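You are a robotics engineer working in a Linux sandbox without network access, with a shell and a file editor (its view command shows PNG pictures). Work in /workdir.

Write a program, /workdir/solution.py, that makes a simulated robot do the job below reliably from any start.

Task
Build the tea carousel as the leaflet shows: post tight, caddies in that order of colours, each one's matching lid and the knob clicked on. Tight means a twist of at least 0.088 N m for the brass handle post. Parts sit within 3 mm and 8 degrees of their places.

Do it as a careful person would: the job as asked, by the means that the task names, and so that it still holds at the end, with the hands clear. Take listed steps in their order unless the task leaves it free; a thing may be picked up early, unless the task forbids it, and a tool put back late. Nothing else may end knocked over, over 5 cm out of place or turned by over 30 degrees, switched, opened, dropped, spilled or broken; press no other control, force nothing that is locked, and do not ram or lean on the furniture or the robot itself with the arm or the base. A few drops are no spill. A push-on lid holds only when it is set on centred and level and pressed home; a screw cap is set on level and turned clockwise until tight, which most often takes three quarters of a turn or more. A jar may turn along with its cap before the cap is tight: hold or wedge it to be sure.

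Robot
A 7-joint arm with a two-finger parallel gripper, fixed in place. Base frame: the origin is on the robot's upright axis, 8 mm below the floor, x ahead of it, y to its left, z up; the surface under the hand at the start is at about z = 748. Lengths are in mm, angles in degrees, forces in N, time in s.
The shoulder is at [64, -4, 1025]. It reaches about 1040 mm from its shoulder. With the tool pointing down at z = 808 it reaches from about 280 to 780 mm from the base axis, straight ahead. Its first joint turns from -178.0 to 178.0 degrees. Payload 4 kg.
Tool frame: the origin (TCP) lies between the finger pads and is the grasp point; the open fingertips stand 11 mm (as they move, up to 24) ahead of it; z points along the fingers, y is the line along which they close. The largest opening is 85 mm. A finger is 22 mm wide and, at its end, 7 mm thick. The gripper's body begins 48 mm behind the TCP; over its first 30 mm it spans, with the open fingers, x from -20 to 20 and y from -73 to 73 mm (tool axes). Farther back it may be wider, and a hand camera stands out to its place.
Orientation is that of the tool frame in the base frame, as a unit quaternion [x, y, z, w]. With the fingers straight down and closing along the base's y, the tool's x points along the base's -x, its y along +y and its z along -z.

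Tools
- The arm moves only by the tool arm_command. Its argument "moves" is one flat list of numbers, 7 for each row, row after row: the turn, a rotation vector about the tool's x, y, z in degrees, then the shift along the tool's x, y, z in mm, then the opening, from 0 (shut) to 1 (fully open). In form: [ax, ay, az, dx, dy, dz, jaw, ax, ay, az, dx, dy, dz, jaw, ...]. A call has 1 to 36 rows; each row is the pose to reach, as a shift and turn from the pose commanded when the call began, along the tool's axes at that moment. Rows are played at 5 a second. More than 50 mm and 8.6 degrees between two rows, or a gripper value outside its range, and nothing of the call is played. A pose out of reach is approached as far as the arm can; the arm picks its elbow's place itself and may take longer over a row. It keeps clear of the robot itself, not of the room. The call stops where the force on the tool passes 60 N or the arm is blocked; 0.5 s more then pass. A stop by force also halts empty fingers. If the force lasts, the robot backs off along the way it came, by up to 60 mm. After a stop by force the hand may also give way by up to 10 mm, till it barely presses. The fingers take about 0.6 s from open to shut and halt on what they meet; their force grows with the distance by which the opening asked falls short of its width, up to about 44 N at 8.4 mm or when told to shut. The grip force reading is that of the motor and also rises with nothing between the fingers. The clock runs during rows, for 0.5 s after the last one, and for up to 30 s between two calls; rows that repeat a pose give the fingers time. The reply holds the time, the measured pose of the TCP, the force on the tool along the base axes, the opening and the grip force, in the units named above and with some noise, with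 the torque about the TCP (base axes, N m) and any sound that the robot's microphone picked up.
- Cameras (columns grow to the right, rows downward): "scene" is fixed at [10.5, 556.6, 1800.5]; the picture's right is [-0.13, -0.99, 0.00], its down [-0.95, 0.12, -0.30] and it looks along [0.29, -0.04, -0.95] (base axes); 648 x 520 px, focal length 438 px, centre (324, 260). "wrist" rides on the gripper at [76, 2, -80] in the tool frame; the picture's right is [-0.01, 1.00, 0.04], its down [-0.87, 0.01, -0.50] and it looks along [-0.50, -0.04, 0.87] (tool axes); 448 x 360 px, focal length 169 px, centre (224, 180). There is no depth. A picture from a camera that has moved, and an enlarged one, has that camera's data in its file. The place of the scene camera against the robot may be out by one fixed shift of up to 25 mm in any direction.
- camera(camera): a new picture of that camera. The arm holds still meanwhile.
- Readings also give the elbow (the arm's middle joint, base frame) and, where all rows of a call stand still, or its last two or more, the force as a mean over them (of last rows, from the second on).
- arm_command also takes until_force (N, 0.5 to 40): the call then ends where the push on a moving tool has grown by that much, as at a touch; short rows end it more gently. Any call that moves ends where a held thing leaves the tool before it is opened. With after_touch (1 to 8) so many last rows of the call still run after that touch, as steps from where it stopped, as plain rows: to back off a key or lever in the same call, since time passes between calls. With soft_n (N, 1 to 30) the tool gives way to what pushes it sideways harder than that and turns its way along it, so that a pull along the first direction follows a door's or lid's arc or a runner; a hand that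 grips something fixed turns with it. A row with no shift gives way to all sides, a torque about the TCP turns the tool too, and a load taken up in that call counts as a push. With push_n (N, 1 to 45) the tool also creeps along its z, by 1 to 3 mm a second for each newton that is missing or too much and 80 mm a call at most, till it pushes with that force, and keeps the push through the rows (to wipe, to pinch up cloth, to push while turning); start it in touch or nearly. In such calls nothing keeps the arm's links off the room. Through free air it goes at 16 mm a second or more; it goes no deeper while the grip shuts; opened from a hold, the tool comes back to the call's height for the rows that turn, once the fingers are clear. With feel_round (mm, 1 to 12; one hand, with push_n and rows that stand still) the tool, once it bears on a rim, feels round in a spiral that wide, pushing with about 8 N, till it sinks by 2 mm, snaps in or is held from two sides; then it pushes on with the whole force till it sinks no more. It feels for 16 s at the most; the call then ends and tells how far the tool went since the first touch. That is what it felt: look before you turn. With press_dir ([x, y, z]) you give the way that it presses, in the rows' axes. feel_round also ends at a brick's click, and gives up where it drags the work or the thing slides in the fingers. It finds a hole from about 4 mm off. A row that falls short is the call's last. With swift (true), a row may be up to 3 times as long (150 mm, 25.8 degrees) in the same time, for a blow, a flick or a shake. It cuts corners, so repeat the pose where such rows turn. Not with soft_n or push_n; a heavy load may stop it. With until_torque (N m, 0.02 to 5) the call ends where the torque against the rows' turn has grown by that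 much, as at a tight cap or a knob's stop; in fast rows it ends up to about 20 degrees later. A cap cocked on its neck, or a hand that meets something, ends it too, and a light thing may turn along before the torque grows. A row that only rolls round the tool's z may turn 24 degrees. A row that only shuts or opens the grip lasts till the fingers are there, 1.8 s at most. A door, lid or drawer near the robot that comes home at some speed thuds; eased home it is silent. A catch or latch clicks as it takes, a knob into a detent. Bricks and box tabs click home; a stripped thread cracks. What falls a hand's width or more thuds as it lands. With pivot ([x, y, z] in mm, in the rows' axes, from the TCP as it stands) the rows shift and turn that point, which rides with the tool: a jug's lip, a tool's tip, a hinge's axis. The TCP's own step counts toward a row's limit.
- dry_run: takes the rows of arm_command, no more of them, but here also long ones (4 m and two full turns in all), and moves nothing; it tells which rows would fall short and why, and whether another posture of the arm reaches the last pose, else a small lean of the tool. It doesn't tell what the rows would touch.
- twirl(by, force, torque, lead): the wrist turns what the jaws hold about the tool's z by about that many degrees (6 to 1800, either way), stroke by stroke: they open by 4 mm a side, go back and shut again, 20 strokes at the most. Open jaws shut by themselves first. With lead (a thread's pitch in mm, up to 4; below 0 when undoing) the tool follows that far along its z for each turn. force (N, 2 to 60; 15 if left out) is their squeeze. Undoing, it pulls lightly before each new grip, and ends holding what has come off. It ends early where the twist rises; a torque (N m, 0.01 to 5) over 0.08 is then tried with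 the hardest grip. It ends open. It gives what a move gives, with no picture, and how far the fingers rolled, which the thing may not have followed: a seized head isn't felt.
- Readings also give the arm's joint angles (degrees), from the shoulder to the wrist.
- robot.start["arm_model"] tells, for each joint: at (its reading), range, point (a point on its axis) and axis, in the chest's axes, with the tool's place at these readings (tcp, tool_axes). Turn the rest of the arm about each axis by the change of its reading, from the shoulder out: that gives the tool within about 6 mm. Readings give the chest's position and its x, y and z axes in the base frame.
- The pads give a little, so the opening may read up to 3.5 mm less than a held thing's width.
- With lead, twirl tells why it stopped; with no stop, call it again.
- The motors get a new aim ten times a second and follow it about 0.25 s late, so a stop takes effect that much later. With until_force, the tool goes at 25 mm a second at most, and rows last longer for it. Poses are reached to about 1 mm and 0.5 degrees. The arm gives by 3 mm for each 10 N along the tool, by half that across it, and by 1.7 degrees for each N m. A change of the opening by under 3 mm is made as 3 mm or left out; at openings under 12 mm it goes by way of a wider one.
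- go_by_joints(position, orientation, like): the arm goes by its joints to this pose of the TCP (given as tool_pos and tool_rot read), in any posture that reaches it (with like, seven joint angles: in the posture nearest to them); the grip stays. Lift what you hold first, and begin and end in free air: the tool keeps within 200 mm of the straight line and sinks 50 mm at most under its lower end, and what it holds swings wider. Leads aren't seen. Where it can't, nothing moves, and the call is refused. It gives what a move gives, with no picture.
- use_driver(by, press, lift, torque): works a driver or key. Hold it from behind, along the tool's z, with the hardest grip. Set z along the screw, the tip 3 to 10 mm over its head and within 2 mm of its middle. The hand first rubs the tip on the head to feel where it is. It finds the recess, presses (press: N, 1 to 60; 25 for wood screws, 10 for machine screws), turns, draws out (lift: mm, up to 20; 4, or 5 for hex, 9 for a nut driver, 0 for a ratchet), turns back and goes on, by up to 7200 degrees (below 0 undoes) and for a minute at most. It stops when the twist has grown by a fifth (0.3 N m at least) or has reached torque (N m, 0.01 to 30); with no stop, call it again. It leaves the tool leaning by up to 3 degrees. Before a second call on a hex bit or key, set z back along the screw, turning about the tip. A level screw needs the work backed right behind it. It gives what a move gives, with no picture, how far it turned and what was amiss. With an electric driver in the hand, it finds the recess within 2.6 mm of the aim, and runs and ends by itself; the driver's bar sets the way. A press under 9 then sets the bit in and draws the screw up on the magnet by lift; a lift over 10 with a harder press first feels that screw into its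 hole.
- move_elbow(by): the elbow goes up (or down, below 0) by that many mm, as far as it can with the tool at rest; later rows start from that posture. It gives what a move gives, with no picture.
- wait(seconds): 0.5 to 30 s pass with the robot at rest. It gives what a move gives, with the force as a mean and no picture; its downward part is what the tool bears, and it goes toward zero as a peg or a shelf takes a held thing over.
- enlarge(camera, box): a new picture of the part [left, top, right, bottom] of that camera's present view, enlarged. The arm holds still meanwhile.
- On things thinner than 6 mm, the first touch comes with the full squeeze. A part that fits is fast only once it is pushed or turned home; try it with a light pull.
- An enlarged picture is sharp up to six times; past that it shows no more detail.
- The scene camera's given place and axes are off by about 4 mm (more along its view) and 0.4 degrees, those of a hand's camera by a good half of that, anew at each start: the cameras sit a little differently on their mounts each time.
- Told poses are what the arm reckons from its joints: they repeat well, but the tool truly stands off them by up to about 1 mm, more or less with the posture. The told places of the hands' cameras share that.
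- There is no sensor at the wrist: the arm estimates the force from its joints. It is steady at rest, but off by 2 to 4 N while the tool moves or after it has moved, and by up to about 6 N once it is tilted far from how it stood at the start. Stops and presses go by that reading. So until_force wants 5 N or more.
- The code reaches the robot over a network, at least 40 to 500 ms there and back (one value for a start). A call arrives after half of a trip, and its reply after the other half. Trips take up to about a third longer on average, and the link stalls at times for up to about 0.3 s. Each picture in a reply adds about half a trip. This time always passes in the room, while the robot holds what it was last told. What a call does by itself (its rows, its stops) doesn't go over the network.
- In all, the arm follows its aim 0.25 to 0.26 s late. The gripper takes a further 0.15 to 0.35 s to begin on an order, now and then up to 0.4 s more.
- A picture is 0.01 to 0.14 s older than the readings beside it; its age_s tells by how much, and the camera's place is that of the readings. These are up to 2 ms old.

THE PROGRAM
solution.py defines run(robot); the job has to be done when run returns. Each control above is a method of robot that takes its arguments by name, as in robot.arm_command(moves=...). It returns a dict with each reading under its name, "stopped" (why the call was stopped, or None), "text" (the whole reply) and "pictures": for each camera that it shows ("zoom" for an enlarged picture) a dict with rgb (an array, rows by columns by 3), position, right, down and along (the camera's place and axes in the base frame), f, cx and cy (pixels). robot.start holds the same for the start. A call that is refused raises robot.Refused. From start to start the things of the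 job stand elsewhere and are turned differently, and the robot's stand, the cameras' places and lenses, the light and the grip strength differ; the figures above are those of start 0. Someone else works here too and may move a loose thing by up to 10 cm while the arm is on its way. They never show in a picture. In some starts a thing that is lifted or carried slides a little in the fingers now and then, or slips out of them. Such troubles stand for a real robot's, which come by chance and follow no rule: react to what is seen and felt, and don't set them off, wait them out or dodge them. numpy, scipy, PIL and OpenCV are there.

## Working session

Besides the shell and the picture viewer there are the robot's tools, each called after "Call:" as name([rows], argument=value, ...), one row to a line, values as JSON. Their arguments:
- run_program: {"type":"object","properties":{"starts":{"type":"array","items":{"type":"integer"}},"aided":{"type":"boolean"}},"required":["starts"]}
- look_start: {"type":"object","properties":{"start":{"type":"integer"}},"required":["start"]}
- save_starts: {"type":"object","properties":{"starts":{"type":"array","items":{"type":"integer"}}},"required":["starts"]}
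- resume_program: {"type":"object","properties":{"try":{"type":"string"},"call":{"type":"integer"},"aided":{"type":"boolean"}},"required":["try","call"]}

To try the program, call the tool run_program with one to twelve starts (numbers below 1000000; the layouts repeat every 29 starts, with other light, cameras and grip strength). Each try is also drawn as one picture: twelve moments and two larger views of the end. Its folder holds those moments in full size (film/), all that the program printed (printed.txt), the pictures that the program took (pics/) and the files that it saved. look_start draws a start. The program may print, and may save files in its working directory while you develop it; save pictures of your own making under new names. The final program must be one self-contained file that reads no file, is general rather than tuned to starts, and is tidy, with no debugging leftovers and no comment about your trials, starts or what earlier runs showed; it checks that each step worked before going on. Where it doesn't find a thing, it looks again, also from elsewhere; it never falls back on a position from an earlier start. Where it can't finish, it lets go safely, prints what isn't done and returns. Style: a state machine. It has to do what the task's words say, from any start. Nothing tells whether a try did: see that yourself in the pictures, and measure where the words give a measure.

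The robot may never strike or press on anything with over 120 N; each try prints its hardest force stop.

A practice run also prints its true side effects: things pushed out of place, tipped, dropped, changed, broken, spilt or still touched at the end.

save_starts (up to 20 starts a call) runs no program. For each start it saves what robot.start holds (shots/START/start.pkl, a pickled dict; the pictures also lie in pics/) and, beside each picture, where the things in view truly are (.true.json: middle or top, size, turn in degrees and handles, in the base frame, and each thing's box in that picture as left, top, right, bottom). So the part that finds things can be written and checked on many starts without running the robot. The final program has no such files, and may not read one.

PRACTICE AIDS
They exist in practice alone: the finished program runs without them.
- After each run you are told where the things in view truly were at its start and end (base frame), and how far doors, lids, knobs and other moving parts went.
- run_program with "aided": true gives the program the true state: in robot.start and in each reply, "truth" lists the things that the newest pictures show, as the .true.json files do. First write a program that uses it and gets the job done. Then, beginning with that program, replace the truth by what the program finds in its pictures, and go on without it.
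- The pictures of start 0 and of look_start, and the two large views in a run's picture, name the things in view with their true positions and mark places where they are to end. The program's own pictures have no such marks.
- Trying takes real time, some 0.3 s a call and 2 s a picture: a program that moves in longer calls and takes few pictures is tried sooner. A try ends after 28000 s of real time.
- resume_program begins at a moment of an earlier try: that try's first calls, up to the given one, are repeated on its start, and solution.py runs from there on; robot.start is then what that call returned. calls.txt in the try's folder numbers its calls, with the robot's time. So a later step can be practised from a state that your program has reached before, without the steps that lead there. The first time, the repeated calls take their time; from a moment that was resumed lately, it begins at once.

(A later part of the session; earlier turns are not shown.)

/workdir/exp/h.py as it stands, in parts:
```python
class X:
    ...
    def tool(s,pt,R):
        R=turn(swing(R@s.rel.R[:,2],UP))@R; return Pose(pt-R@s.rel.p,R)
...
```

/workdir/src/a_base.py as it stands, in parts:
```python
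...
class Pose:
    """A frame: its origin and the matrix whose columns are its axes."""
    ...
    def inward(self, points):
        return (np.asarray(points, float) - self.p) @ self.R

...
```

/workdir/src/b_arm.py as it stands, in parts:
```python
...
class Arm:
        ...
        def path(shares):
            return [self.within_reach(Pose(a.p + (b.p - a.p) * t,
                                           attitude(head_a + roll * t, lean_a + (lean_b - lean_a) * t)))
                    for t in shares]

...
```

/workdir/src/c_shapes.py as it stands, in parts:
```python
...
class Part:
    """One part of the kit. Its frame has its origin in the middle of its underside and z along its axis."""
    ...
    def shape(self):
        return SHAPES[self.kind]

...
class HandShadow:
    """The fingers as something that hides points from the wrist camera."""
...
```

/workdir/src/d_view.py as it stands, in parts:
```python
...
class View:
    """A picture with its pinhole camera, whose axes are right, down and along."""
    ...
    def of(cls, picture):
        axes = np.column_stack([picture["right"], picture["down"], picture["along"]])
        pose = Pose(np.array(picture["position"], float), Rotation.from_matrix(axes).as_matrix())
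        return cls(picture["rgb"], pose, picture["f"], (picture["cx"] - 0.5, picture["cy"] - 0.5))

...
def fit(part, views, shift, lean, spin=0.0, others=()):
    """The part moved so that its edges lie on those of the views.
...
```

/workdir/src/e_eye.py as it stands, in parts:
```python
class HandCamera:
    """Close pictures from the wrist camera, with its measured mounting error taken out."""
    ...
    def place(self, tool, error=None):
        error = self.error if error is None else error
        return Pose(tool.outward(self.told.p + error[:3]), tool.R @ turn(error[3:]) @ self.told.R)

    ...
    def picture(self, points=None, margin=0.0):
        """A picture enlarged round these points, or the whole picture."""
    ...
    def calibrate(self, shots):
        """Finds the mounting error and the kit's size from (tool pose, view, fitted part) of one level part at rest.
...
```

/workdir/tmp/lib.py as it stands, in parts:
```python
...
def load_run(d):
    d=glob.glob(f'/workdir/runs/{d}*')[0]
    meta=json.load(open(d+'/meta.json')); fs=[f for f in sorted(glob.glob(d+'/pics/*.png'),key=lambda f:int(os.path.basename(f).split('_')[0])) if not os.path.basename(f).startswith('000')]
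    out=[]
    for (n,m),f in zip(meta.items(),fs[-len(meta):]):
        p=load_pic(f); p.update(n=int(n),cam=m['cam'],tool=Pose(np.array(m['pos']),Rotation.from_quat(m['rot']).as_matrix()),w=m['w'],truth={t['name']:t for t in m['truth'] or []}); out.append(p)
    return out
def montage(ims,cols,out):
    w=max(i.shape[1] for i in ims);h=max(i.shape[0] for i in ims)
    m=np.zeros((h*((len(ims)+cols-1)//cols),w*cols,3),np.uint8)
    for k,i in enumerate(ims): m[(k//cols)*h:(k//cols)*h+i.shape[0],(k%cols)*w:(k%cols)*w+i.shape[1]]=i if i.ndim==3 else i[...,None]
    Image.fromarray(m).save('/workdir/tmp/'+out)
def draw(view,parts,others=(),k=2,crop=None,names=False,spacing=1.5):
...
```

Call:
run_program(starts=[0,2,3,4,5,6,7,8,9,10,11,12], aided=true)

```text
start 0: the program ran to its end; ended at 59 s after 69 calls; force stops 0; side effects: none; picture: runs/013_start0/film.png
truly, at the start (base frame, mm): marble carousel foot middle [368.0, 583.0, 797.0], turned -176.0 degrees; steel bearing middle [19.0, 633.0, 761.0], turned 129.0 degrees; wooden turntable middle [153.0, 723.0, 778.0], turned 165.0 degrees; red tea caddy middle [671.0, 335.0, 776.0], turned -25.0 degrees; yellow tea caddy middle [258.0, 384.0, 785.0], turned 28.0 degrees; green tea caddy middle [482.0, 267.0, 785.0], turned 81.0 degrees; blue tea caddy middle [536.0, 324.0, 785.0], turned -169.0 degrees; white tea caddy middle [445.0, 149.0, 776.0], turned -165.0 degrees; black tea caddy middle [494.0, 522.0, 785.0], turned 54.0 degrees; brass handle post middle [72.0, 581.0, 768.0], turned 57.0 degrees; wooden knob middle [146.0, 520.0, 771.0], turned 82.0 degrees; red caddy lid middle [403.0, 326.0, 764.0], turned -16.0 degrees; yellow caddy lid middle [175.0, 433.0, 764.0],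 turned 35.0 degrees; green caddy lid middle [284.0, 307.0, 764.0], turned 60.0 degrees; blue caddy lid middle [417.0, 465.0, 764.0], turned 115.0 degrees; white caddy lid middle [327.0, 300.0, 764.0], turned 21.0 degrees
truly, at the end (base frame, mm): marble carousel foot middle [368.0, 583.0, 797.0], turned -176.0 degrees; steel bearing middle [19.0, 633.0, 761.0], turned 129.0 degrees; wooden turntable middle [153.0, 723.0, 778.0], turned 165.0 degrees; red tea caddy middle [671.0, 335.0, 776.0], turned -25.0 degrees; yellow tea caddy middle [258.0, 384.0, 785.0], turned 28.0 degrees; green tea caddy middle [482.0, 267.0, 785.0], turned 81.0 degrees; black tea caddy middle [494.0, 522.0, 785.0], turned 54.0 degrees; brass handle post middle [72.0, 581.0, 768.0], turned 57.0 degrees; wooden knob middle [146.0, 520.0, 771.0], turned 82.0 degrees; red caddy lid middle [403.0, 326.0, 764.0], turned -16.0 degrees; yellow caddy lid middle [175.0, 433.0, 764.0], turned 35.0 degrees; green caddy lid middle [284.0, 307.0, 764.0], turned 60.0 degrees; blue caddy lid middle [417.0, 465.0, 764.0], turned 115.0 degrees; white caddy lid middle [327.0, 300.0, 764.0], turned 21.0 degrees; black caddy lid middle [345.0, 415.0, 764.0], turned -177.0 degrees; tea carousel leaflet middle [492.0, 782.0, 881.0], turned -53.0 degrees

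start 2: the program ran to its end; ended at 51 s after 69 calls; force stops 0; side effects: none; picture: runs/013_start2/film.png
truly, at the start (base frame, mm): marble carousel foot middle [299.0, 637.0, 782.0], turned -89.0 degrees; steel bearing middle [-17.0, 707.0, 745.0], turned -137.0 degrees; wooden turntable middle [162.0, 757.0, 762.0], turned 124.0 degrees; blue tea caddy middle [504.0, 465.0, 769.0], turned -20.0 degrees; yellow tea caddy middle [385.0, 471.0, 769.0], turned 25.0 degrees; green tea caddy middle [468.0, 213.0, 761.0], turned 104.0 degrees; red tea caddy middle [603.0, 361.0, 761.0], turned 62.0 degrees; white tea caddy middle [256.0, 403.0, 769.0], turned -178.0 degrees; black tea caddy middle [103.0, 610.0, 769.0], turned -167.0 degrees; brass handle post middle [88.0, 546.0, 751.0], turned 79.0 degrees; wooden knob middle [-4.0, 651.0, 756.0], turned -75.0 degrees; blue caddy lid middle [291.0, 460.0, 749.0], turned 157.0 degrees; yellow caddy lid middle [297.0, 336.0, 749.0], turned 146.0 degrees; green caddy lid middle [359.0, 260.0, 749.0], turned 165.0 degrees; red caddy lid middle [416.0, 330.0, 749.0], turned -147.0 degrees; white caddy lid middle [329.0, 419.0, 749.0], turned -17.0 degrees
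truly, at the end (base frame, mm): marble carousel foot middle [299.0, 637.0, 782.0], turned -89.0 degrees; steel bearing middle [-17.0, 707.0, 745.0], turned -137.0 degrees; wooden turntable middle [162.0, 757.0, 762.0], turned 124.0 degrees; blue tea caddy middle [504.0, 465.0, 769.0], turned -20.0 degrees; yellow tea caddy middle [385.0, 471.0, 769.0], turned 25.0 degrees; green tea caddy middle [468.0, 213.0, 761.0], turned 104.0 degrees; red tea caddy middle [603.0, 361.0, 761.0], turned 62.0 degrees; white tea caddy middle [256.0, 403.0, 769.0], turned -178.0 degrees; black tea caddy middle [103.0, 610.0, 769.0], turned -167.0 degrees; brass handle post middle [88.0, 546.0, 751.0], turned 79.0 degrees; wooden knob middle [-4.0, 651.0, 756.0], turned -75.0 degrees; blue caddy lid middle [291.0, 460.0, 749.0], turned 157.0 degrees; yellow caddy lid middle [297.0, 336.0, 749.0], turned 146.0 degrees; green caddy lid middle [359.0, 260.0, 749.0], turned 165.0 degrees; red caddy lid middle [416.0, 330.0, 749.0], turned -147.0 degrees; white caddy lid middle [329.0, 419.0, 749.0], turned -17.0 degrees

start 3: the program ran to its end; ended at 71 s after 69 calls; force stops 0; side effects: none; picture: runs/013_start3/film.png
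truly, at the start (base frame, mm): marble carousel foot middle [265.0, 613.0, 781.0], turned -44.0 degrees; steel bearing middle [-38.0, 764.0, 744.0], turned -101.0 degrees; wooden turntable middle [153.0, 792.0, 761.0], turned -61.0 degrees; red tea caddy middle [556.0, 461.0, 769.0], turned -148.0 degrees; yellow tea caddy middle [354.0, 413.0, 769.0], turned -157.0 degrees; green tea caddy middle [460.0, 658.0, 764.0], turned -90.0 degrees; blue tea caddy middle [504.0, 507.0, 769.0], turned 161.0 degrees; white tea caddy middle [394.0, 207.0, 760.0], turned 119.0 degrees; black tea caddy middle [439.0, 461.0, 769.0], turned -50.0 degrees; brass handle post middle [94.0, 600.0, 751.0], turned 158.0 degrees; wooden knob middle [388.0, 544.0, 755.0], turned 84.0 degrees; red caddy lid middle [292.0, 475.0, 747.0], turned -143.0 degrees; yellow caddy lid middle [147.0, 517.0, 747.0], turned -31.0 degrees; green caddy lid middle [537.0, 315.0, 739.0], turned 69.0 degrees; blue caddy lid middle [364.0, 258.0, 747.0], turned -165.0 degrees; white caddy lid middle [439.0, 261.0, 739.0], turned -39.0 degrees
truly, at the end (base frame, mm): marble carousel foot middle [265.0, 613.0, 781.0], turned -44.0 degrees; steel bearing middle [-38.0, 764.0, 744.0], turned -101.0 degrees; wooden turntable middle [153.0, 792.0, 761.0], turned -61.0 degrees; red tea caddy middle [556.0, 461.0, 769.0], turned -148.0 degrees; yellow tea caddy middle [354.0, 413.0, 769.0], turned -157.0 degrees; green tea caddy middle [460.0, 658.0, 764.0], turned -90.0 degrees; blue tea caddy middle [504.0, 507.0, 769.0], turned 161.0 degrees; white tea caddy middle [394.0, 207.0, 760.0], turned 119.0 degrees; black tea caddy middle [439.0, 461.0, 769.0], turned -50.0 degrees; brass handle post middle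 [94.0, 600.0, 751.0], turned 158.0 degrees; red caddy lid middle [292.0, 475.0, 747.0], turned -143.0 degrees; yellow caddy lid middle [147.0, 517.0, 747.0], turned -31.0 degrees; green caddy lid middle [537.0, 315.0, 739.0], turned 69.0 degrees; white caddy lid middle [439.0, 261.0, 739.0], turned -39.0 degrees; black caddy lid middle [268.0, 402.0, 747.0], turned -56.0 degrees; tea carousel board middle [261.0, 601.0, 736.0], turned -50.0 degrees

start 4: the program ran to its end; ended at 63 s after 69 calls; force stops 0; side effects: none; picture: runs/013_start4/film.png
truly, at the start (base frame, mm): marble carousel foot middle [610.0, 368.0, 794.0], turned -12.0 degrees; steel bearing middle [355.0, 673.0, 753.0], turned -122.0 degrees; wooden turntable middle [553.0, 563.0, 772.0], turned 163.0 degrees; green tea caddy middle [528.0, 243.0, 780.0], turned -46.0 degrees; yellow tea caddy middle [670.0, 54.0, 780.0], turned -126.0 degrees; red tea caddy middle [602.0, 179.0, 780.0], turned -103.0 degrees; blue tea caddy middle [541.0, 128.0, 780.0], turned 98.0 degrees; white tea caddy middle [404.0, 266.0, 780.0], turned 28.0 degrees; black tea caddy middle [619.0, 248.0, 780.0], turned -132.0 degrees; brass handle post middle [331.0, 475.0, 757.0], turned -166.0 degrees; wooden knob middle [394.0, 475.0, 765.0], turned -17.0 degrees; green caddy lid middle [376.0, 330.0, 757.0], turned 68.0 degrees; yellow caddy lid middle [420.0, 33.0, 757.0], turned -117.0 degrees; red caddy lid middle [682.0, 8.0, 753.0], turned 13.0 degrees; blue caddy lid middle [391.0, -50.0, 748.0], turned -84.0 degrees; white caddy lid middle [547.0, -45.0, 748.0], turned -48.0 degrees
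truly, at the end (base frame, mm): marble carousel foot middle [610.0, 368.0, 794.0], turned -12.0 degrees; steel bearing middle [355.0, 673.0, 753.0], turned -122.0 degrees; wooden turntable middle [553.0, 563.0, 772.0], turned 163.0 degrees; green tea caddy middle [528.0, 243.0, 780.0], turned -46.0 degrees; yellow tea caddy middle [670.0, 54.0, 780.0], turned -126.0 degrees; red tea caddy middle [602.0, 179.0, 780.0], turned -103.0 degrees; blue tea caddy middle [541.0, 128.0, 780.0], turned 98.0 degrees; white tea caddy middle [404.0, 266.0, 780.0], turned 28.0 degrees; black tea caddy middle [619.0, 248.0, 780.0], turned -132.0 degrees; brass handle post middle [331.0, 475.0, 757.0], turned -166.0 degrees; wooden knob middle [394.0, 475.0, 765.0], turned -17.0 degrees; green caddy lid middle [376.0, 330.0, 757.0], turned 68.0 degrees; yellow caddy lid middle [420.0, 33.0, 757.0], turned -117.0 degrees; red caddy lid middle [682.0, 8.0, 753.0], turned 13.0 degrees; black caddy lid middle [480.0, 195.0, 757.0], turned -118.0 degrees; tea carousel board middle [509.0, 350.0, 745.0], turned -88.0 degrees

start 5: the program ran to its end; ended at 55 s after 69 calls; force stops 0; side effects: none; picture: runs/013_start5/film.png
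truly, at the start (base frame, mm): marble carousel foot middle [348.0, 578.0, 790.0], turned -180.0 degrees; steel bearing middle [-18.0, 654.0, 754.0], turned -159.0 degrees; wooden turntable middle [151.0, 712.0, 770.0], turned 136.0 degrees; green tea caddy middle [597.0, 297.0, 769.0], turned -100.0 degrees; yellow tea caddy middle [598.0, 429.0, 778.0], turned 59.0 degrees; red tea caddy middle [514.0, 484.0, 778.0], turned 114.0 degrees; blue tea caddy middle [415.0, 340.0, 778.0], turned 101.0 degrees; white tea caddy middle [435.0, 490.0, 778.0], turned 0.0 degrees; black tea caddy middle [652.0, 368.0, 769.0], turned -44.0 degrees; brass handle post middle [88.0, 561.0, 761.0], turned -2.0 degrees; wooden knob middle [107.0, 469.0, 764.0], turned -54.0 degrees; green caddy lid middle [411.0, 213.0, 757.0], turned -119.0 degrees; yellow caddy lid middle [312.0, 285.0, 757.0], turned 177.0 degrees; red caddy lid middle [378.0, 406.0, 757.0], turned 146.0 degrees; blue caddy lid middle [218.0, 391.0, 757.0], turned 91.0 degrees; white caddy lid middle [524.0, 211.0, 748.0], turned -11.0 degrees
truly, at the end (base frame, mm): marble carousel foot middle [348.0, 578.0, 790.0], turned -180.0 degrees; steel bearing middle [-18.0, 654.0, 754.0], turned -159.0 degrees; wooden turntable middle [151.0, 712.0, 770.0], turned 136.0 degrees; green tea caddy middle [597.0, 297.0, 769.0], turned -100.0 degrees; yellow tea caddy middle [598.0, 429.0, 778.0], turned 59.0 degrees; red tea caddy middle [514.0, 484.0, 778.0], turned 114.0 degrees; blue tea caddy middle [415.0, 340.0, 778.0], turned 101.0 degrees; white tea caddy middle [435.0, 490.0, 778.0], turned 0.0 degrees; black tea caddy middle [652.0, 368.0, 769.0], turned -44.0 degrees; wooden knob middle [107.0, 469.0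, 764.0], turned -54.0 degrees; green caddy lid middle [411.0, 213.0, 757.0], turned -119.0 degrees; yellow caddy lid middle [312.0, 285.0, 757.0], turned 177.0 degrees; red caddy lid middle [378.0, 406.0, 757.0], turned 146.0 degrees; blue caddy lid middle [218.0, 391.0, 757.0], turned 91.0 degrees; white caddy lid middle [524.0, 211.0, 748.0], turned -11.0 degrees; black caddy lid middle [268.0, 322.0, 757.0], turned 40.0 degrees

start 6: the program ran to its end; ended at 62 s after 69 calls; force stops 0; side effects: none; picture: runs/013_start6/film.png
truly, at the start (base frame, mm): marble carousel foot middle [286.0, 619.0, 784.0], turned -149.0 degrees; steel bearing middle [12.0, 737.0, 748.0], turned 105.0 degrees; wooden turntable middle [204.0, 806.0, 765.0], turned -155.0 degrees; green tea caddy middle [563.0, 272.0, 764.0], turned 33.0 degrees; yellow tea caddy middle [611.0, 478.0, 772.0], turned -80.0 degrees; red tea caddy middle [636.0, 421.0, 772.0], turned 48.0 degrees; blue tea caddy middle [508.0, 558.0, 772.0], turned 121.0 degrees; white tea caddy middle [484.0, 460.0, 772.0], turned 67.0 degrees; black tea caddy middle [436.0, 495.0, 772.0], turned 50.0 degrees; brass handle post middle [330.0, 481.0, 755.0], turned 140.0 degrees; wooden knob middle [291.0, 438.0, 759.0], turned -96.0 degrees; green caddy lid middle [379.0, 299.0, 751.0], turned 32.0 degrees; yellow caddy lid middle [466.0, 283.0, 751.0], turned -15.0 degrees; red caddy lid middle [431.0, 694.0, 751.0], turned -110.0 degrees; blue caddy lid middle [219.0, 510.0, 751.0], turned -56.0 degrees; white caddy lid middle [516.0, 364.0, 751.0], turned -28.0 degrees
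truly, at the end (base frame, mm): marble carousel foot middle [286.0, 619.0, 784.0], turned -149.0 degrees; steel bearing middle [12.0, 737.0, 748.0], turned 105.0 degrees; wooden turntable middle [204.0, 806.0, 765.0], turned -155.0 degrees; green tea caddy middle [563.0, 272.0, 764.0], turned 33.0 degrees; yellow tea caddy middle [611.0, 478.0, 772.0], turned -80.0 degrees; red tea caddy middle [636.0, 421.0, 772.0], turned 48.0 degrees; blue tea caddy middle [508.0, 558.0, 772.0], turned 121.0 degrees; white tea caddy middle [484.0, 460.0, 772.0], turned 67.0 degrees; black tea caddy middle [436.0, 495.0, 772.0], turned 50.0 degrees; brass handle post middle [330.0, 481.0, 755.0], turned 140.0 degrees; wooden knob middle [291.0, 438.0, 759.0], turned -96.0 degrees; green caddy lid middle [379.0, 299.0, 751.0], turned 32.0 degrees; yellow caddy lid middle [466.0, 283.0, 751.0], turned -15.0 degrees; red caddy lid middle [431.0, 694.0, 751.0], turned -110.0 degrees; blue caddy lid middle [219.0, 510.0, 751.0], turned -56.0 degrees; white caddy lid middle [516.0, 364.0, 751.0], turned -28.0 degrees

start 7: the program ran to its end; ended at 63 s after 69 calls; force stops 0; side effects: none; picture: runs/013_start7/film.png
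truly, at the start (base frame, mm): marble carousel foot middle [213.0, 552.0, 792.0], turned -27.0 degrees; steel bearing middle [-117.0, 649.0, 751.0], turned 111.0 degrees; wooden turntable middle [74.0, 686.0, 771.0], turned 9.0 degrees; red tea caddy middle [378.0, 615.0, 762.0], turned -41.0 degrees; yellow tea caddy middle [297.0, 444.0, 779.0], turned 142.0 degrees; green tea caddy middle [281.0, 628.0, 779.0], turned -131.0 degrees; blue tea caddy middle [484.0, 281.0, 770.0], turned -24.0 degrees; white tea caddy middle [562.0, 334.0, 770.0], turned -127.0 degrees; black tea caddy middle [434.0, 491.0, 779.0], turned 57.0 degrees; brass handle post middle [152.0, 432.0, 761.0], turned 91.0 degrees; wooden knob middle [39.0, 543.0, 765.0], turned 31.0 degrees; red caddy lid middle [228.0, 324.0, 757.0], turned -180.0 degrees; yellow caddy lid middle [248.0, 409.0, 757.0], turned 103.0 degrees; green caddy lid middle [419.0, 178.0, 748.0], turned -142.0 degrees; blue caddy lid middle [361.0, 411.0, 757.0], turned -55.0 degrees; white caddy lid middle [544.0, 438.0, 756.0], turned 50.0 degrees
truly, at the end (base frame, mm): marble carousel foot middle [213.0, 552.0, 792.0], turned -27.0 degrees; steel bearing middle [-117.0, 649.0, 751.0], turned 111.0 degrees; wooden turntable middle [74.0, 686.0, 771.0], turned 9.0 degrees; red tea caddy middle [378.0, 615.0, 762.0], turned -41.0 degrees; yellow tea caddy middle [297.0, 444.0, 779.0], turned 142.0 degrees; green tea caddy middle [281.0, 628.0, 779.0], turned -131.0 degrees; white tea caddy middle [562.0, 334.0, 770.0], turned -127.0 degrees; black tea caddy middle [434.0, 491.0, 779.0], turned 57.0 degrees; brass handle post middle [152.0, 432.0, 761.0], turned 91.0 degrees; wooden knob middle [39.0, 543.0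, 765.0], turned 31.0 degrees; red caddy lid middle [228.0, 324.0, 757.0], turned -180.0 degrees; yellow caddy lid middle [248.0, 409.0, 757.0], turned 103.0 degrees; green caddy lid middle [419.0, 178.0, 748.0], turned -142.0 degrees; white caddy lid middle [544.0, 438.0, 756.0], turned 50.0 degrees; black caddy lid middle [270.0, 256.0, 755.0], turned -126.0 degrees; tea carousel board middle [212.0, 518.0, 745.0], turned -41.0 degrees

start 8: the program ran to its end; ended at 57 s after 69 calls; force stops 0; side effects: none; picture: runs/013_start8/film.png
truly, at the start (base frame, mm): marble carousel foot middle [404.0, 528.0, 792.0], turned -67.0 degrees; steel bearing middle [124.0, 699.0, 753.0], turned 127.0 degrees; wooden turntable middle [282.0, 732.0, 771.0], turned -65.0 degrees; green tea caddy middle [524.0, 566.0, 779.0], turned 177.0 degrees; yellow tea caddy middle [460.0, 434.0, 779.0], turned -17.0 degrees; red tea caddy middle [693.0, 473.0, 762.0], turned 128.0 degrees; blue tea caddy middle [538.0, 120.0, 770.0], turned 169.0 degrees; white tea caddy middle [769.0, 289.0, 762.0], turned 40.0 degrees; black tea caddy middle [579.0, 353.0, 779.0], turned 98.0 degrees; brass handle post middle [340.0, 451.0, 761.0], turned -47.0 degrees; wooden knob middle [169.0, 626.0, 764.0], turned 50.0 degrees; green caddy lid middle [396.0, 281.0, 757.0], turned -166.0 degrees; yellow caddy lid middle [572.0, 468.0, 757.0], turned 176.0 degrees; red caddy lid middle [467.0, 172.0, 757.0], turned -166.0 degrees; blue caddy lid middle [339.0, 354.0, 757.0], turned -149.0 degrees; white caddy lid middle [644.0, 256.0, 755.0], turned -43.0 degrees
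truly, at the end (base frame, mm): marble carousel foot middle [404.0, 528.0, 792.0], turned -67.0 degrees; steel bearing middle [124.0, 699.0, 753.0], turned 127.0 degrees; wooden turntable middle [282.0, 732.0, 771.0], turned -65.0 degrees; green tea caddy middle [524.0, 566.0, 779.0], turned 177.0 degrees; yellow tea caddy middle [460.0, 434.0, 779.0], turned -17.0 degrees; red tea caddy middle [693.0, 473.0, 762.0], turned 128.0 degrees; blue tea caddy middle [538.0, 120.0, 770.0], turned 169.0 degrees; white tea caddy middle [769.0, 289.0, 762.0], turned 40.0 degrees; black tea caddy middle [579.0, 353.0, 779.0], turned 98.0 degrees; brass handle post middle [340.0, 451.0, 761.0], turned -47.0 degrees; wooden knob middle [169.0, 626.0, 764.0], turned 50.0 degrees; green caddy lid middle [396.0, 281.0, 757.0], turned -166.0 degrees; yellow caddy lid middle [572.0, 468.0, 757.0], turned 176.0 degrees; red caddy lid middle [467.0, 172.0, 757.0], turned -166.0 degrees; blue caddy lid middle [339.0, 354.0, 757.0], turned -149.0 degrees; white caddy lid middle [644.0, 256.0, 755.0], turned -43.0 degrees

start 9: the program ran to its end; ended at 53 s after 69 calls; force stops 0; side effects: none; picture: runs/013_start9/film.png
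truly, at the start (base frame, mm): marble carousel foot middle [264.0, 577.0, 787.0], turned -120.0 degrees; steel bearing middle [-19.0, 743.0, 750.0], turned 94.0 degrees; wooden turntable middle [165.0, 810.0, 767.0], turned 91.0 degrees; red tea caddy middle [440.0, 243.0, 766.0], turned 54.0 degrees; yellow tea caddy middle [388.0, 508.0, 774.0], turned -169.0 degrees; green tea caddy middle [474.0, 618.0, 770.0], turned -39.0 degrees; blue tea caddy middle [623.0, 411.0, 766.0], turned 43.0 degrees; white tea caddy middle [280.0, 469.0, 774.0], turned -67.0 degrees; black tea caddy middle [376.0, 685.0, 774.0], turned 75.0 degrees; brass handle post middle [94.0, 638.0, 757.0], turned 134.0 degrees; wooden knob middle [100.0, 571.0, 761.0], turned 104.0 degrees; red caddy lid middle [371.0, 275.0, 753.0], turned 171.0 degrees; yellow caddy lid middle [354.0, 436.0, 753.0], turned 122.0 degrees; green caddy lid middle [406.0, 344.0, 753.0], turned -64.0 degrees; blue caddy lid middle [229.0, 434.0, 753.0], turned -44.0 degrees; white caddy lid middle [152.0, 532.0, 753.0], turned -95.0 degrees
truly, at the end (base frame, mm): marble carousel foot middle [264.0, 577.0, 787.0], turned -120.0 degrees; steel bearing middle [-19.0, 743.0, 750.0], turned 94.0 degrees; wooden turntable middle [165.0, 810.0, 767.0], turned 91.0 degrees; red tea caddy middle [440.0, 243.0, 766.0], turned 54.0 degrees; green tea caddy middle [474.0, 618.0, 770.0], turned -39.0 degrees; blue tea caddy middle [623.0, 411.0, 766.0], turned 43.0 degrees; white tea caddy middle [280.0, 469.0, 774.0], turned -67.0 degrees; black tea caddy middle [376.0, 685.0, 774.0], turned 75.0 degrees; brass handle post middle [94.0, 638.0, 757.0], turned 134.0 degrees; wooden knob middle [100.0, 571.0, 761.0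], turned 104.0 degrees; red caddy lid middle [371.0, 275.0, 753.0], turned 171.0 degrees; yellow caddy lid middle [354.0, 436.0, 753.0], turned 122.0 degrees; green caddy lid middle [406.0, 344.0, 753.0], turned -64.0 degrees; blue caddy lid middle [229.0, 434.0, 753.0], turned -44.0 degrees; white caddy lid middle [152.0, 532.0, 753.0], turned -95.0 degrees; black caddy lid middle [325.0, 351.0, 753.0], turned -78.0 degrees

start 10: the program ran to its end; ended at 43 s after 69 calls; force stops 0; side effects: none; picture: runs/013_start10/film.png
truly, at the start (base frame, mm): marble carousel foot middle [315.0, 593.0, 797.0], turned -50.0 degrees; steel bearing middle [6.0, 703.0, 761.0], turned 31.0 degrees; wooden turntable middle [182.0, 746.0, 777.0], turned 8.0 degrees; blue tea caddy middle [361.0, 348.0, 785.0], turned 30.0 degrees; yellow tea caddy middle [372.0, 745.0, 781.0], turned 50.0 degrees; red tea caddy middle [428.0, 512.0, 785.0], turned 26.0 degrees; green tea caddy middle [597.0, 318.0, 776.0], turned -45.0 degrees; white tea caddy middle [577.0, 385.0, 785.0], turned -132.0 degrees; black tea caddy middle [461.0, 586.0, 785.0], turned 39.0 degrees; brass handle post middle [37.0, 640.0, 767.0], turned 174.0 degrees; wooden knob middle [243.0, 457.0, 771.0], turned 91.0 degrees; blue caddy lid middle [449.0, 210.0, 760.0], turned 141.0 degrees; yellow caddy lid middle [352.0, 452.0, 764.0], turned -78.0 degrees; red caddy lid middle [523.0, 567.0, 762.0], turned -39.0 degrees; green caddy lid middle [176.0, 526.0, 764.0], turned 99.0 degrees; white caddy lid middle [684.0, 385.0, 755.0], turned 76.0 degrees
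truly, at the end (base frame, mm): marble carousel foot middle [315.0, 593.0, 797.0], turned -50.0 degrees; steel bearing middle [6.0, 703.0, 761.0], turned 31.0 degrees; wooden turntable middle [182.0, 746.0, 777.0], turned 8.0 degrees; blue tea caddy middle [361.0, 348.0, 785.0], turned 30.0 degrees; yellow tea caddy middle [372.0, 745.0, 781.0], turned 50.0 degrees; red tea caddy middle [428.0, 512.0, 785.0], turned 26.0 degrees; green tea caddy middle [597.0, 318.0, 776.0], turned -45.0 degrees; white tea caddy middle [577.0, 385.0, 785.0], turned -132.0 degrees; black tea caddy middle [461.0, 586.0, 785.0], turned 39.0 degrees; brass handle post middle [37.0, 640.0, 767.0], turned 174.0 degrees; wooden knob middle [243.0, 457.0, 771.0], turned 91.0 degrees; yellow caddy lid middle [352.0, 452.0, 764.0], turned -78.0 degrees; red caddy lid middle [523.0, 567.0, 762.0], turned -39.0 degrees; green caddy lid middle [176.0, 526.0, 764.0], turned 99.0 degrees; white caddy lid middle [684.0, 385.0, 755.0], turned 76.0 degrees; black caddy lid middle [447.0, 291.0, 764.0], turned 166.0 degrees

start 11: the program ran to its end; ended at 75 s after 69 calls; force stops 0; side effects: none; picture: runs/013_start11/film.png
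truly, at the start (base frame, mm): marble carousel foot middle [401.0, 514.0, 781.0], turned -58.0 degrees; steel bearing middle [66.0, 692.0, 744.0], turned -67.0 degrees; wooden turntable middle [267.0, 727.0, 761.0], turned -134.0 degrees; red tea caddy middle [526.0, 658.0, 752.0], turned 131.0 degrees; yellow tea caddy middle [577.0, 442.0, 769.0], turned 23.0 degrees; green tea caddy middle [481.0, 425.0, 769.0], turned 133.0 degrees; blue tea caddy middle [703.0, 268.0, 760.0], turned 47.0 degrees; white tea caddy middle [595.0, 350.0, 769.0], turned -8.0 degrees; black tea caddy middle [263.0, 432.0, 769.0], turned -72.0 degrees; brass handle post middle [203.0, 607.0, 751.0], turned -152.0 degrees; wooden knob middle [121.0, 561.0, 746.0], turned -18.0 degrees; red caddy lid middle [597.0, 237.0, 748.0], turned 176.0 degrees; yellow caddy lid middle [476.0, 179.0, 748.0], turned 166.0 degrees; green caddy lid middle [543.0, 290.0, 748.0], turned -25.0 degrees; blue caddy lid middle [352.0, 272.0, 744.0], turned 77.0 degrees; white caddy lid middle [227.0, 505.0, 748.0], turned -5.0 degrees
truly, at the end (base frame, mm): marble carousel foot middle [401.0, 514.0, 781.0], turned -58.0 degrees; steel bearing middle [66.0, 692.0, 744.0], turned -67.0 degrees; wooden turntable middle [267.0, 727.0, 761.0], turned -134.0 degrees; red tea caddy middle [526.0, 658.0, 752.0], turned 131.0 degrees; yellow tea caddy middle [577.0, 442.0, 769.0], turned 23.0 degrees; green tea caddy middle [481.0, 425.0, 769.0], turned 133.0 degrees; blue tea caddy middle [703.0, 268.0, 760.0], turned 47.0 degrees; white tea caddy middle [595.0, 350.0, 769.0], turned -8.0 degrees; black tea caddy middle [263.0, 432.0, 769.0], turned -72.0 degrees; brass handle post middle [203.0, 607.0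, 751.0], turned -152.0 degrees; wooden knob middle [121.0, 561.0, 746.0], turned -18.0 degrees; red caddy lid middle [597.0, 237.0, 748.0], turned 176.0 degrees; yellow caddy lid middle [476.0, 179.0, 748.0], turned 166.0 degrees; green caddy lid middle [543.0, 290.0, 748.0], turned -25.0 degrees; white caddy lid middle [227.0, 505.0, 748.0], turned -5.0 degrees; tea carousel board middle [379.0, 508.0, 736.0], turned -52.0 degrees

start 12: the program ran to its end; ended at 42 s after 69 calls; force stops 0; side effects: none; picture: runs/013_start12/film.png
truly, at the start (base frame, mm): marble carousel foot middle [291.0, 530.0, 787.0], turned -63.0 degrees; steel bearing middle [-1.0, 624.0, 747.0], turned -69.0 degrees; wooden turntable middle [191.0, 692.0, 765.0], turned 43.0 degrees; green tea caddy middle [509.0, 168.0, 765.0], turned 60.0 degrees; yellow tea caddy middle [555.0, 418.0, 773.0], turned 118.0 degrees; red tea caddy middle [490.0, 481.0, 773.0], turned -62.0 degrees; blue tea caddy middle [601.0, 336.0, 773.0], turned -94.0 degrees; white tea caddy middle [158.0, 503.0, 773.0], turned -64.0 degrees; black tea caddy middle [214.0, 349.0, 769.0], turned 110.0 degrees; brass handle post middle [206.0, 447.0, 754.0], turned 165.0 degrees; wooden knob middle [76.0, 539.0, 758.0], turned -31.0 degrees; green caddy lid middle [404.0, 311.0, 750.0], turned -121.0 degrees; yellow caddy lid middle [395.0, 199.0, 750.0], turned -161.0 degrees; red caddy lid middle [375.0, 388.0, 750.0], turned -33.0 degrees; blue caddy lid middle [310.0, 293.0, 750.0], turned -104.0 degrees; white caddy lid middle [505.0, 298.0, 750.0], turned 76.0 degrees
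truly, at the end (base frame, mm): marble carousel foot middle [291.0, 530.0, 787.0], turned -63.0 degrees; steel bearing middle [-1.0, 624.0, 747.0], turned -69.0 degrees; wooden turntable middle [191.0, 692.0, 765.0], turned 43.0 degrees; green tea caddy middle [509.0, 168.0, 765.0], turned 60.0 degrees; yellow tea caddy middle [555.0, 418.0, 773.0], turned 118.0 degrees; red tea caddy middle [490.0, 481.0, 773.0], turned -62.0 degrees; blue tea caddy middle [601.0, 336.0, 773.0], turned -94.0 degrees; white tea caddy middle [158.0, 503.0, 773.0], turned -64.0 degrees; black tea caddy middle [214.0, 349.0, 769.0], turned 110.0 degrees; brass handle post middle [206.0, 447.0, 754.0], turned 165.0 degrees; wooden knob middle [76.0, 539.0, 758.0], turned -31.0 degrees; green caddy lid middle [404.0, 311.0, 750.0], turned -121.0 degrees; yellow caddy lid middle [395.0, 199.0, 750.0], turned -161.0 degrees; red caddy lid middle [375.0, 388.0, 750.0], turned -33.0 degrees; blue caddy lid middle [310.0, 293.0, 750.0], turned -104.0 degrees; white caddy lid middle [505.0, 298.0, 750.0], turned 76.0 degrees
```

```bash
cd /workdir && cat >> src/d_view.py <<'E'

def stitch(whole, tiles, times):
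    """One large picture from enlarged tiles, each brought to the exposure of the whole picture."""
    rough = cv2.resize(np.asarray(whole["rgb"], np.float32), None, fx=times, fy=times)
    large = dict(whole, rgb=rough.copy(), f=whole["f"] * times, cx=whole["cx"] * times, cy=whole["cy"] * times)
    for tile in tiles:
        k = large["f"] / tile["f"]
        onto = np.array([[k, 0, large["cx"] - 0.5 - k * (tile["cx"] - 0.5)],
                         [0, k, large["cy"] - 0.5 - k * (tile["cy"] - 0.5)]])
        rgb, span = np.asarray(tile["rgb"], np.float32), rough.shape[1::-1]
        inside = cv2.warpAffine(np.ones(rgb.shape[:2], np.uint8), onto, span, flags=cv2.INTER_NEAREST) > 0
        fine = cv2.warpAffine(rgb, onto, span, borderMode=cv2.BORDER_REPLICATE)[inside]
        for channel in range(3):
            ranked = [np.sort(values[::7, channel]) + 1 for values in (fine, rough[inside])]
            fine[:, channel] *= np.average(ranked[1] / ranked[0], weights=ranked[0] ** 2 * (ranked[0] < 240) + 1e-6)
        large["rgb"][inside] = fine
    return large

E
cat > tmp/data.py <<'E'
exec(open('/workdir/tmp/lib.py').read())
STARTS=[0,1,2,3,4,5,6,7,8,9,10,11,12,15]
class FakeArm(Arm):
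    def __init__(s): s.shoulder=np.array([60,0,1025.]); s.upper=420.8; s.fore=314.3; s.hand=310
def short(n):
    w=n.split()
    return (w[0]+' '+w[-1]) if w[-1] in('lid','caddy') else w[-1]
class D:
    def __init__(s,i):
        s.i=i; P=s.P=load_run(('012' if i in(1,15) else '013')+f'_start{i}/../'+('012' if i in(1,15) else '013')+f'_start{i}/.')
        s.T={}
        for t in json.load(open(f'/workdir/shots/{i}/pics/000_scene.true.json'))['things']: s.T[short(t['name'])]=t
        for p in P:
            for n,t in p['truth'].items(): s.T[short(n)]=t
        s.size=(s.T['turntable']['size'][0]+s.T['foot']['size'][0])/324
        e=s.eye=HandCamera.__new__(HandCamera); e.plain=View.of(P[0]); tool=P[0]['tool']
        e.told=Pose(tool.inward(e.plain.pose.p),tool.R.T@e.plain.pose.R); e.error=np.zeros(6); e.arm=FakeArm()
        f=s.T['foot']; s.foot=Part('foot',Pose(np.array([*f['centre'][:2],(f['foot_top_z'][0]+f['foot_top_z'][1]+f['centre'][2])/3-43*s.size]),np.eye(3)),s.size)
        if os.path.exists(f'/workdir/tmp/cal{i}.pkl'): e.error,s.cp,s.cs=pickle.load(open(f'/workdir/tmp/cal{i}.pkl','rb'))
    def hand(s,p):
        v=View.of(p); v.pose=s.eye.place(p['tool']); v.blinds=(HandShadow(p['tool'],p['w'],1.5),); return v
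    def mos(s,k): return stitch(s.P[k],s.P[k+1:k+10],3)
    def scene(s): return View.of(s.mos(1))
    def over(s,k): return s.hand(s.mos([11,21,31,47][k]))
    def shots(s): return s.P[41:47]
E
sed -i "s|d=glob.glob(f'/workdir/runs/{d}\*')\[0\]|d=f'/workdir/runs/{d}' if os.path.isdir(f'/workdir/runs/{d}') else sorted(glob.glob(f'/workdir/runs/{d}*'))[0]|" tmp/lib.py
cat > tmp/t7.py <<'E'
exec(open('/workdir/tmp/data.py').read())
for i in STARTS:
    d=D(i); d.eye.error=np.zeros(6); shots=[]
    for p in d.shots():
        v=d.hand(p); shots.append((p['tool'],v,fit(replace(d.foot,size=1.0),[v],(8,8,15),1.0)))
    q=[round(s[2].quality,2) for s in shots]
    f,res=d.eye.calibrate(shots)
    for t,v,_ in shots: v.pose=d.eye.place(t)
    shots=[(t,v,fit(f,[v],1,.5)) for t,v,_ in shots]; f,res2=d.eye.calibrate(shots)
    pickle.dump((d.eye.error,f.pose.p,f.size),open(f'/workdir/tmp/cal{i}.pkl','wb'))
    print(i,q,'err',d.eye.error.round(1),'dfoot',(f.pose.p-d.foot.pose.p).round(1),'s',round(f.size,4),round(d.size,4),'res',round(res,2),round(res2,2))
E
python3 tmp/t7.py
```

```text
0 [0.47, 0.51, 0.57, 0.53, 0.55, 0.51] err [-0.3 -1.9 -4.9 -0.1  0.1 -0.6] dfoot [-0.8  0.2 -0.7] s 0.9615 0.9414 res 0.67 0.56
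1 [0.56, 0.55, 0.51, 0.59, 0.53, 0.57] err [ 0.8 -5.1  0.5 -0.1  0.1 -0.1] dfoot [-0.4  0.1  1.2] s 1.06 1.0556 res 0.43 0.45
2 [0.56, 0.53, 0.52, 0.56, 0.5, 0.53] err [ 1.6  0.1 -0.1 -0.1 -0.  -0.3] dfoot [-0.3  0.6 -0.1] s 0.9575 0.9414 res 0.64 0.5
3 [0.54, 0.52, 0.5, 0.53, 0.53, 0.49] err [-0.2 -0.5  0.4  0.   0.3  0.1] dfoot [-0.2  0.   0.6] s 0.9589 0.9568 res 0.42 0.39
4 [0.5, 0.5, 0.53, 0.52, 0.52, 0.47] err [-0.5 -2.3 -1.  -0.1  0.  -0. ] dfoot [-0.1  0.5  0.3] s 1.034 1.0309 res 0.58 0.37
5 [0.53, 0.51, 0.5, 0.52, 0.54, 0.5] err [-0.7 -3.2  2.4 -0.2  0.3 -0.1] dfoot [-0.3  0.1  1.4] s 0.9304 0.9352 res 0.4 0.21
6 [0.52, 0.52, 0.53, 0.57, 0.56, 0.52] err [ 2.7 -1.9 -1.3  0.1  0.1 -0.3] dfoot [0.6 0.3 1.8] s 0.938 0.9352 res 0.59 0.19
7 [0.53, 0.5, 0.49, 0.52, 0.5, 0.49] err [-0.  -4.  -3.6 -0.1  0.2 -0. ] dfoot [ 0.5 -1.   2.4] s 0.9917 0.9846 res 0.49 0.28
8 [0.57, 0.53, 0.52, 0.56, 0.56, 0.52] err [-3.1 -1.8 -1.1 -0.   0.  -0.1] dfoot [-0.1  0.1  2. ] s 1.0167 1.0093 res 0.59 0.35
9 [0.47, 0.49, 0.51, 0.51, 0.49, 0.48] err [ 0.3 -2.2 -3.3 -0.   0.3 -0.1] dfoot [-0.5  0.7  0.5] s 0.957 0.9568 res 0.64 0.38
10 [0.51, 0.5, 0.53, 0.51, 0.5, 0.48] err [ 1.2 -5.2  1.   0.3  0.3 -0. ] dfoot [0.  0.3 0.7] s 0.9413 0.9414 res 0.61 0.36
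11 [0.58, 0.53, 0.54, 0.57, 0.56, 0.53] err [ 1.  -0.4 -2.1  0.1 -0.1  0. ] dfoot [0.2 1.5 0.1] s 0.9538 0.9506 res 0.62 0.36
12 [0.57, 0.51, 0.5, 0.53, 0.53, 0.51] err [-1.8 -4.   1.6 -0.2 -0.1 -0.3] dfoot [-0.8  0.2  1.6] s 1.0273 1.0278 res 0.27 0.26
15 [0.5, 0.45, 0.47, 0.51, 0.48, 0.43] err [-1.  -5.8  1.2  0.  -0.   0.2] dfoot [-0.3  0.2  2. ] s 1.0827 1.0772 res 0.59 0.38
```

```bash
cd /workdir && cat > tmp/t7.py <<'E'
exec(open('/workdir/tmp/data.py').read())
np.set_printoptions(linewidth=200,suppress=True)
for i in STARTS:
    d=D(i); d.eye.error=np.zeros(6); shots=[]
    for p in d.shots():
        v=d.hand(p); shots.append((p['tool'],v,fit(replace(d.foot,size=d.size*1.01),[v],(6,6,8),1.0)))
    rs=[]
    for k in range(3):
        f,res=d.eye.calibrate(shots); rs.append(round(float(res),2))
        for t,v,_ in shots: v.pose=d.eye.place(t)
        shots=[(t,v,fit(f,[v],1,.5)) for t,v,_ in shots]
    pickle.dump((d.eye.error,f.pose.p,f.size),open(f'/workdir/tmp/cal{i}.pkl','wb'))
    print(i,'told',d.eye.told.p.round(1),'err',d.eye.error.round(1),'dfoot',(f.pose.p-d.foot.pose.p).round(1),'s',round(f.size,3),round(d.size,3),'res',rs, 'dz',np.array([(s[2].pose.p-f.pose.p)[2] for s in shots]).round(1))
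    if i==0: montage([draw(v,[f],k=1.4) for t,v,_ in shots],3,'a.png')
E
python3 tmp/t7.py
```

```text
0 told [ 74.8   3.5 -80.1] err [ 1.5 -1.5 -4.8 -0.  -0.2 -0.5] dfoot [-0.5  0.2  1.8] s 0.945 0.941 res [0.62, 0.37, 0.22] dz [-0.2  0.2 -0.2  0.2 -0.5 -0.3]
1 told [ 78.3   4.9 -84.9] err [ 1.  -5.8  1.1 -0.1  0.  -0.3] dfoot [-0.4 -0.2 -0.4] s 1.069 1.056 res [0.64, 0.57, 0.56] dz [-2.   1.9 -2.5 -0.8  1.1 -1.3]
2 told [ 79.    2.9 -83.1] err [ 1.3  0.2  1.2 -0.2  0.  -0.1] dfoot [-0.4  0.2  0.9] s 0.943 0.941 res [0.53, 0.22, 0.22] dz [ 0.2 -0.1  0.3 -0.  -0.3 -0.4]
3 told [ 83.1   3.7 -86.3] err [ 1.1 -0.6 -0.   0.   0.1  0.1] dfoot [-0.2 -0.1  1.2] s 0.957 0.957 res [0.22, 0.21, 0.22] dz [-0.  -0.3  0.2 -0.2  0.2 -0.1]
4 told [ 79.6   2.9 -80.3] err [ 0.7 -2.3 -1.7 -0.1 -0.1 -0. ] dfoot [-0.2  0.4  1. ] s 1.033 1.031 res [0.39, 0.21, 0.2] dz [ 0.1  0.1  0.  -0.2 -0.3  0. ]
5 told [ 72.5  -2.2 -81. ] err [-0.7 -3.2  2.4 -0.2  0.3 -0.1] dfoot [-0.3  0.1  1.4] s 0.93 0.935 res [0.37, 0.21, 0.21] dz [ 0.1 -0.1  0.4 -0.3 -0.1 -0.2]
6 told [ 72.1  -3.1 -80.3] err [ 2.6 -1.9 -1.1  0.1  0.1 -0.3] dfoot [0.6 0.3 1.7] s 0.938 0.935 res [0.44, 0.19, 0.19] dz [-0.2  0.1 -0.1  0.  -0.  -0. ]
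7 told [ 81.6   5.6 -85.2] err [ 0.1 -4.  -3.6 -0.1  0.2 -0. ] dfoot [ 0.5 -1.   2.4] s 0.992 0.985 res [0.49, 0.28, 0.28] dz [-0.6  0.7 -0.6  0.4 -0.9  0.3]
8 told [ 81.7   6.2 -81.4] err [-2.9 -1.3 -0.4  0.  -0.1  0. ] dfoot [ 0.1 -0.   1.9] s 1.013 1.009 res [0.42, 0.2, 0.2] dz [-0.3  0.5 -0.2  0.1 -0.4 -0.1]
9 told [ 75.1  -0.6 -83.9] err [ 0.4 -2.2 -3.3 -0.   0.3 -0.1] dfoot [-0.5  0.7  0.4] s 0.957 0.957 res [0.67, 0.47, 0.38] dz [-0.6 -0.4 -0.2 -0.6 -0.5 -1.1]
10 told [ 76.1   0.8 -79.9] err [ 2.4 -5.3  0.7  0.3  0.1 -0. ] dfoot [-0.   0.2  1.2] s 0.939 0.941 res [0.38, 0.19, 0.19] dz [ 0.2 -0.2  0.4 -0.3 -0.  -0.3]
11 told [ 73.8  -3.5 -81.8] err [ 2.2 -0.4 -2.6  0.1 -0.3  0. ] dfoot [0.1 1.4 0.7] s 0.952 0.951 res [0.38, 0.18, 0.17] dz [-0.  -0.1  0.3 -0.2 -0.1 -0.1]
12 told [ 79.1  -0.9 -85.7] err [-1.8 -4.   1.5 -0.2 -0.1 -0.3] dfoot [-0.8  0.2  1.6] s 1.027 1.028 res [0.61, 0.25, 0.26] dz [-0.4  0.6 -0.2  0.3 -0.7 -0.4]
15 told [ 83.7   0.8 -85.6] err [-2.2 -5.4  2.9  0.1  0.1  0.2] dfoot [-0.2  0.   1. ] s 1.084 1.077 res [0.62, 0.61, 0.6] dz [-1.6  2.3 -1.9  1.  -1.7  1.3]
```

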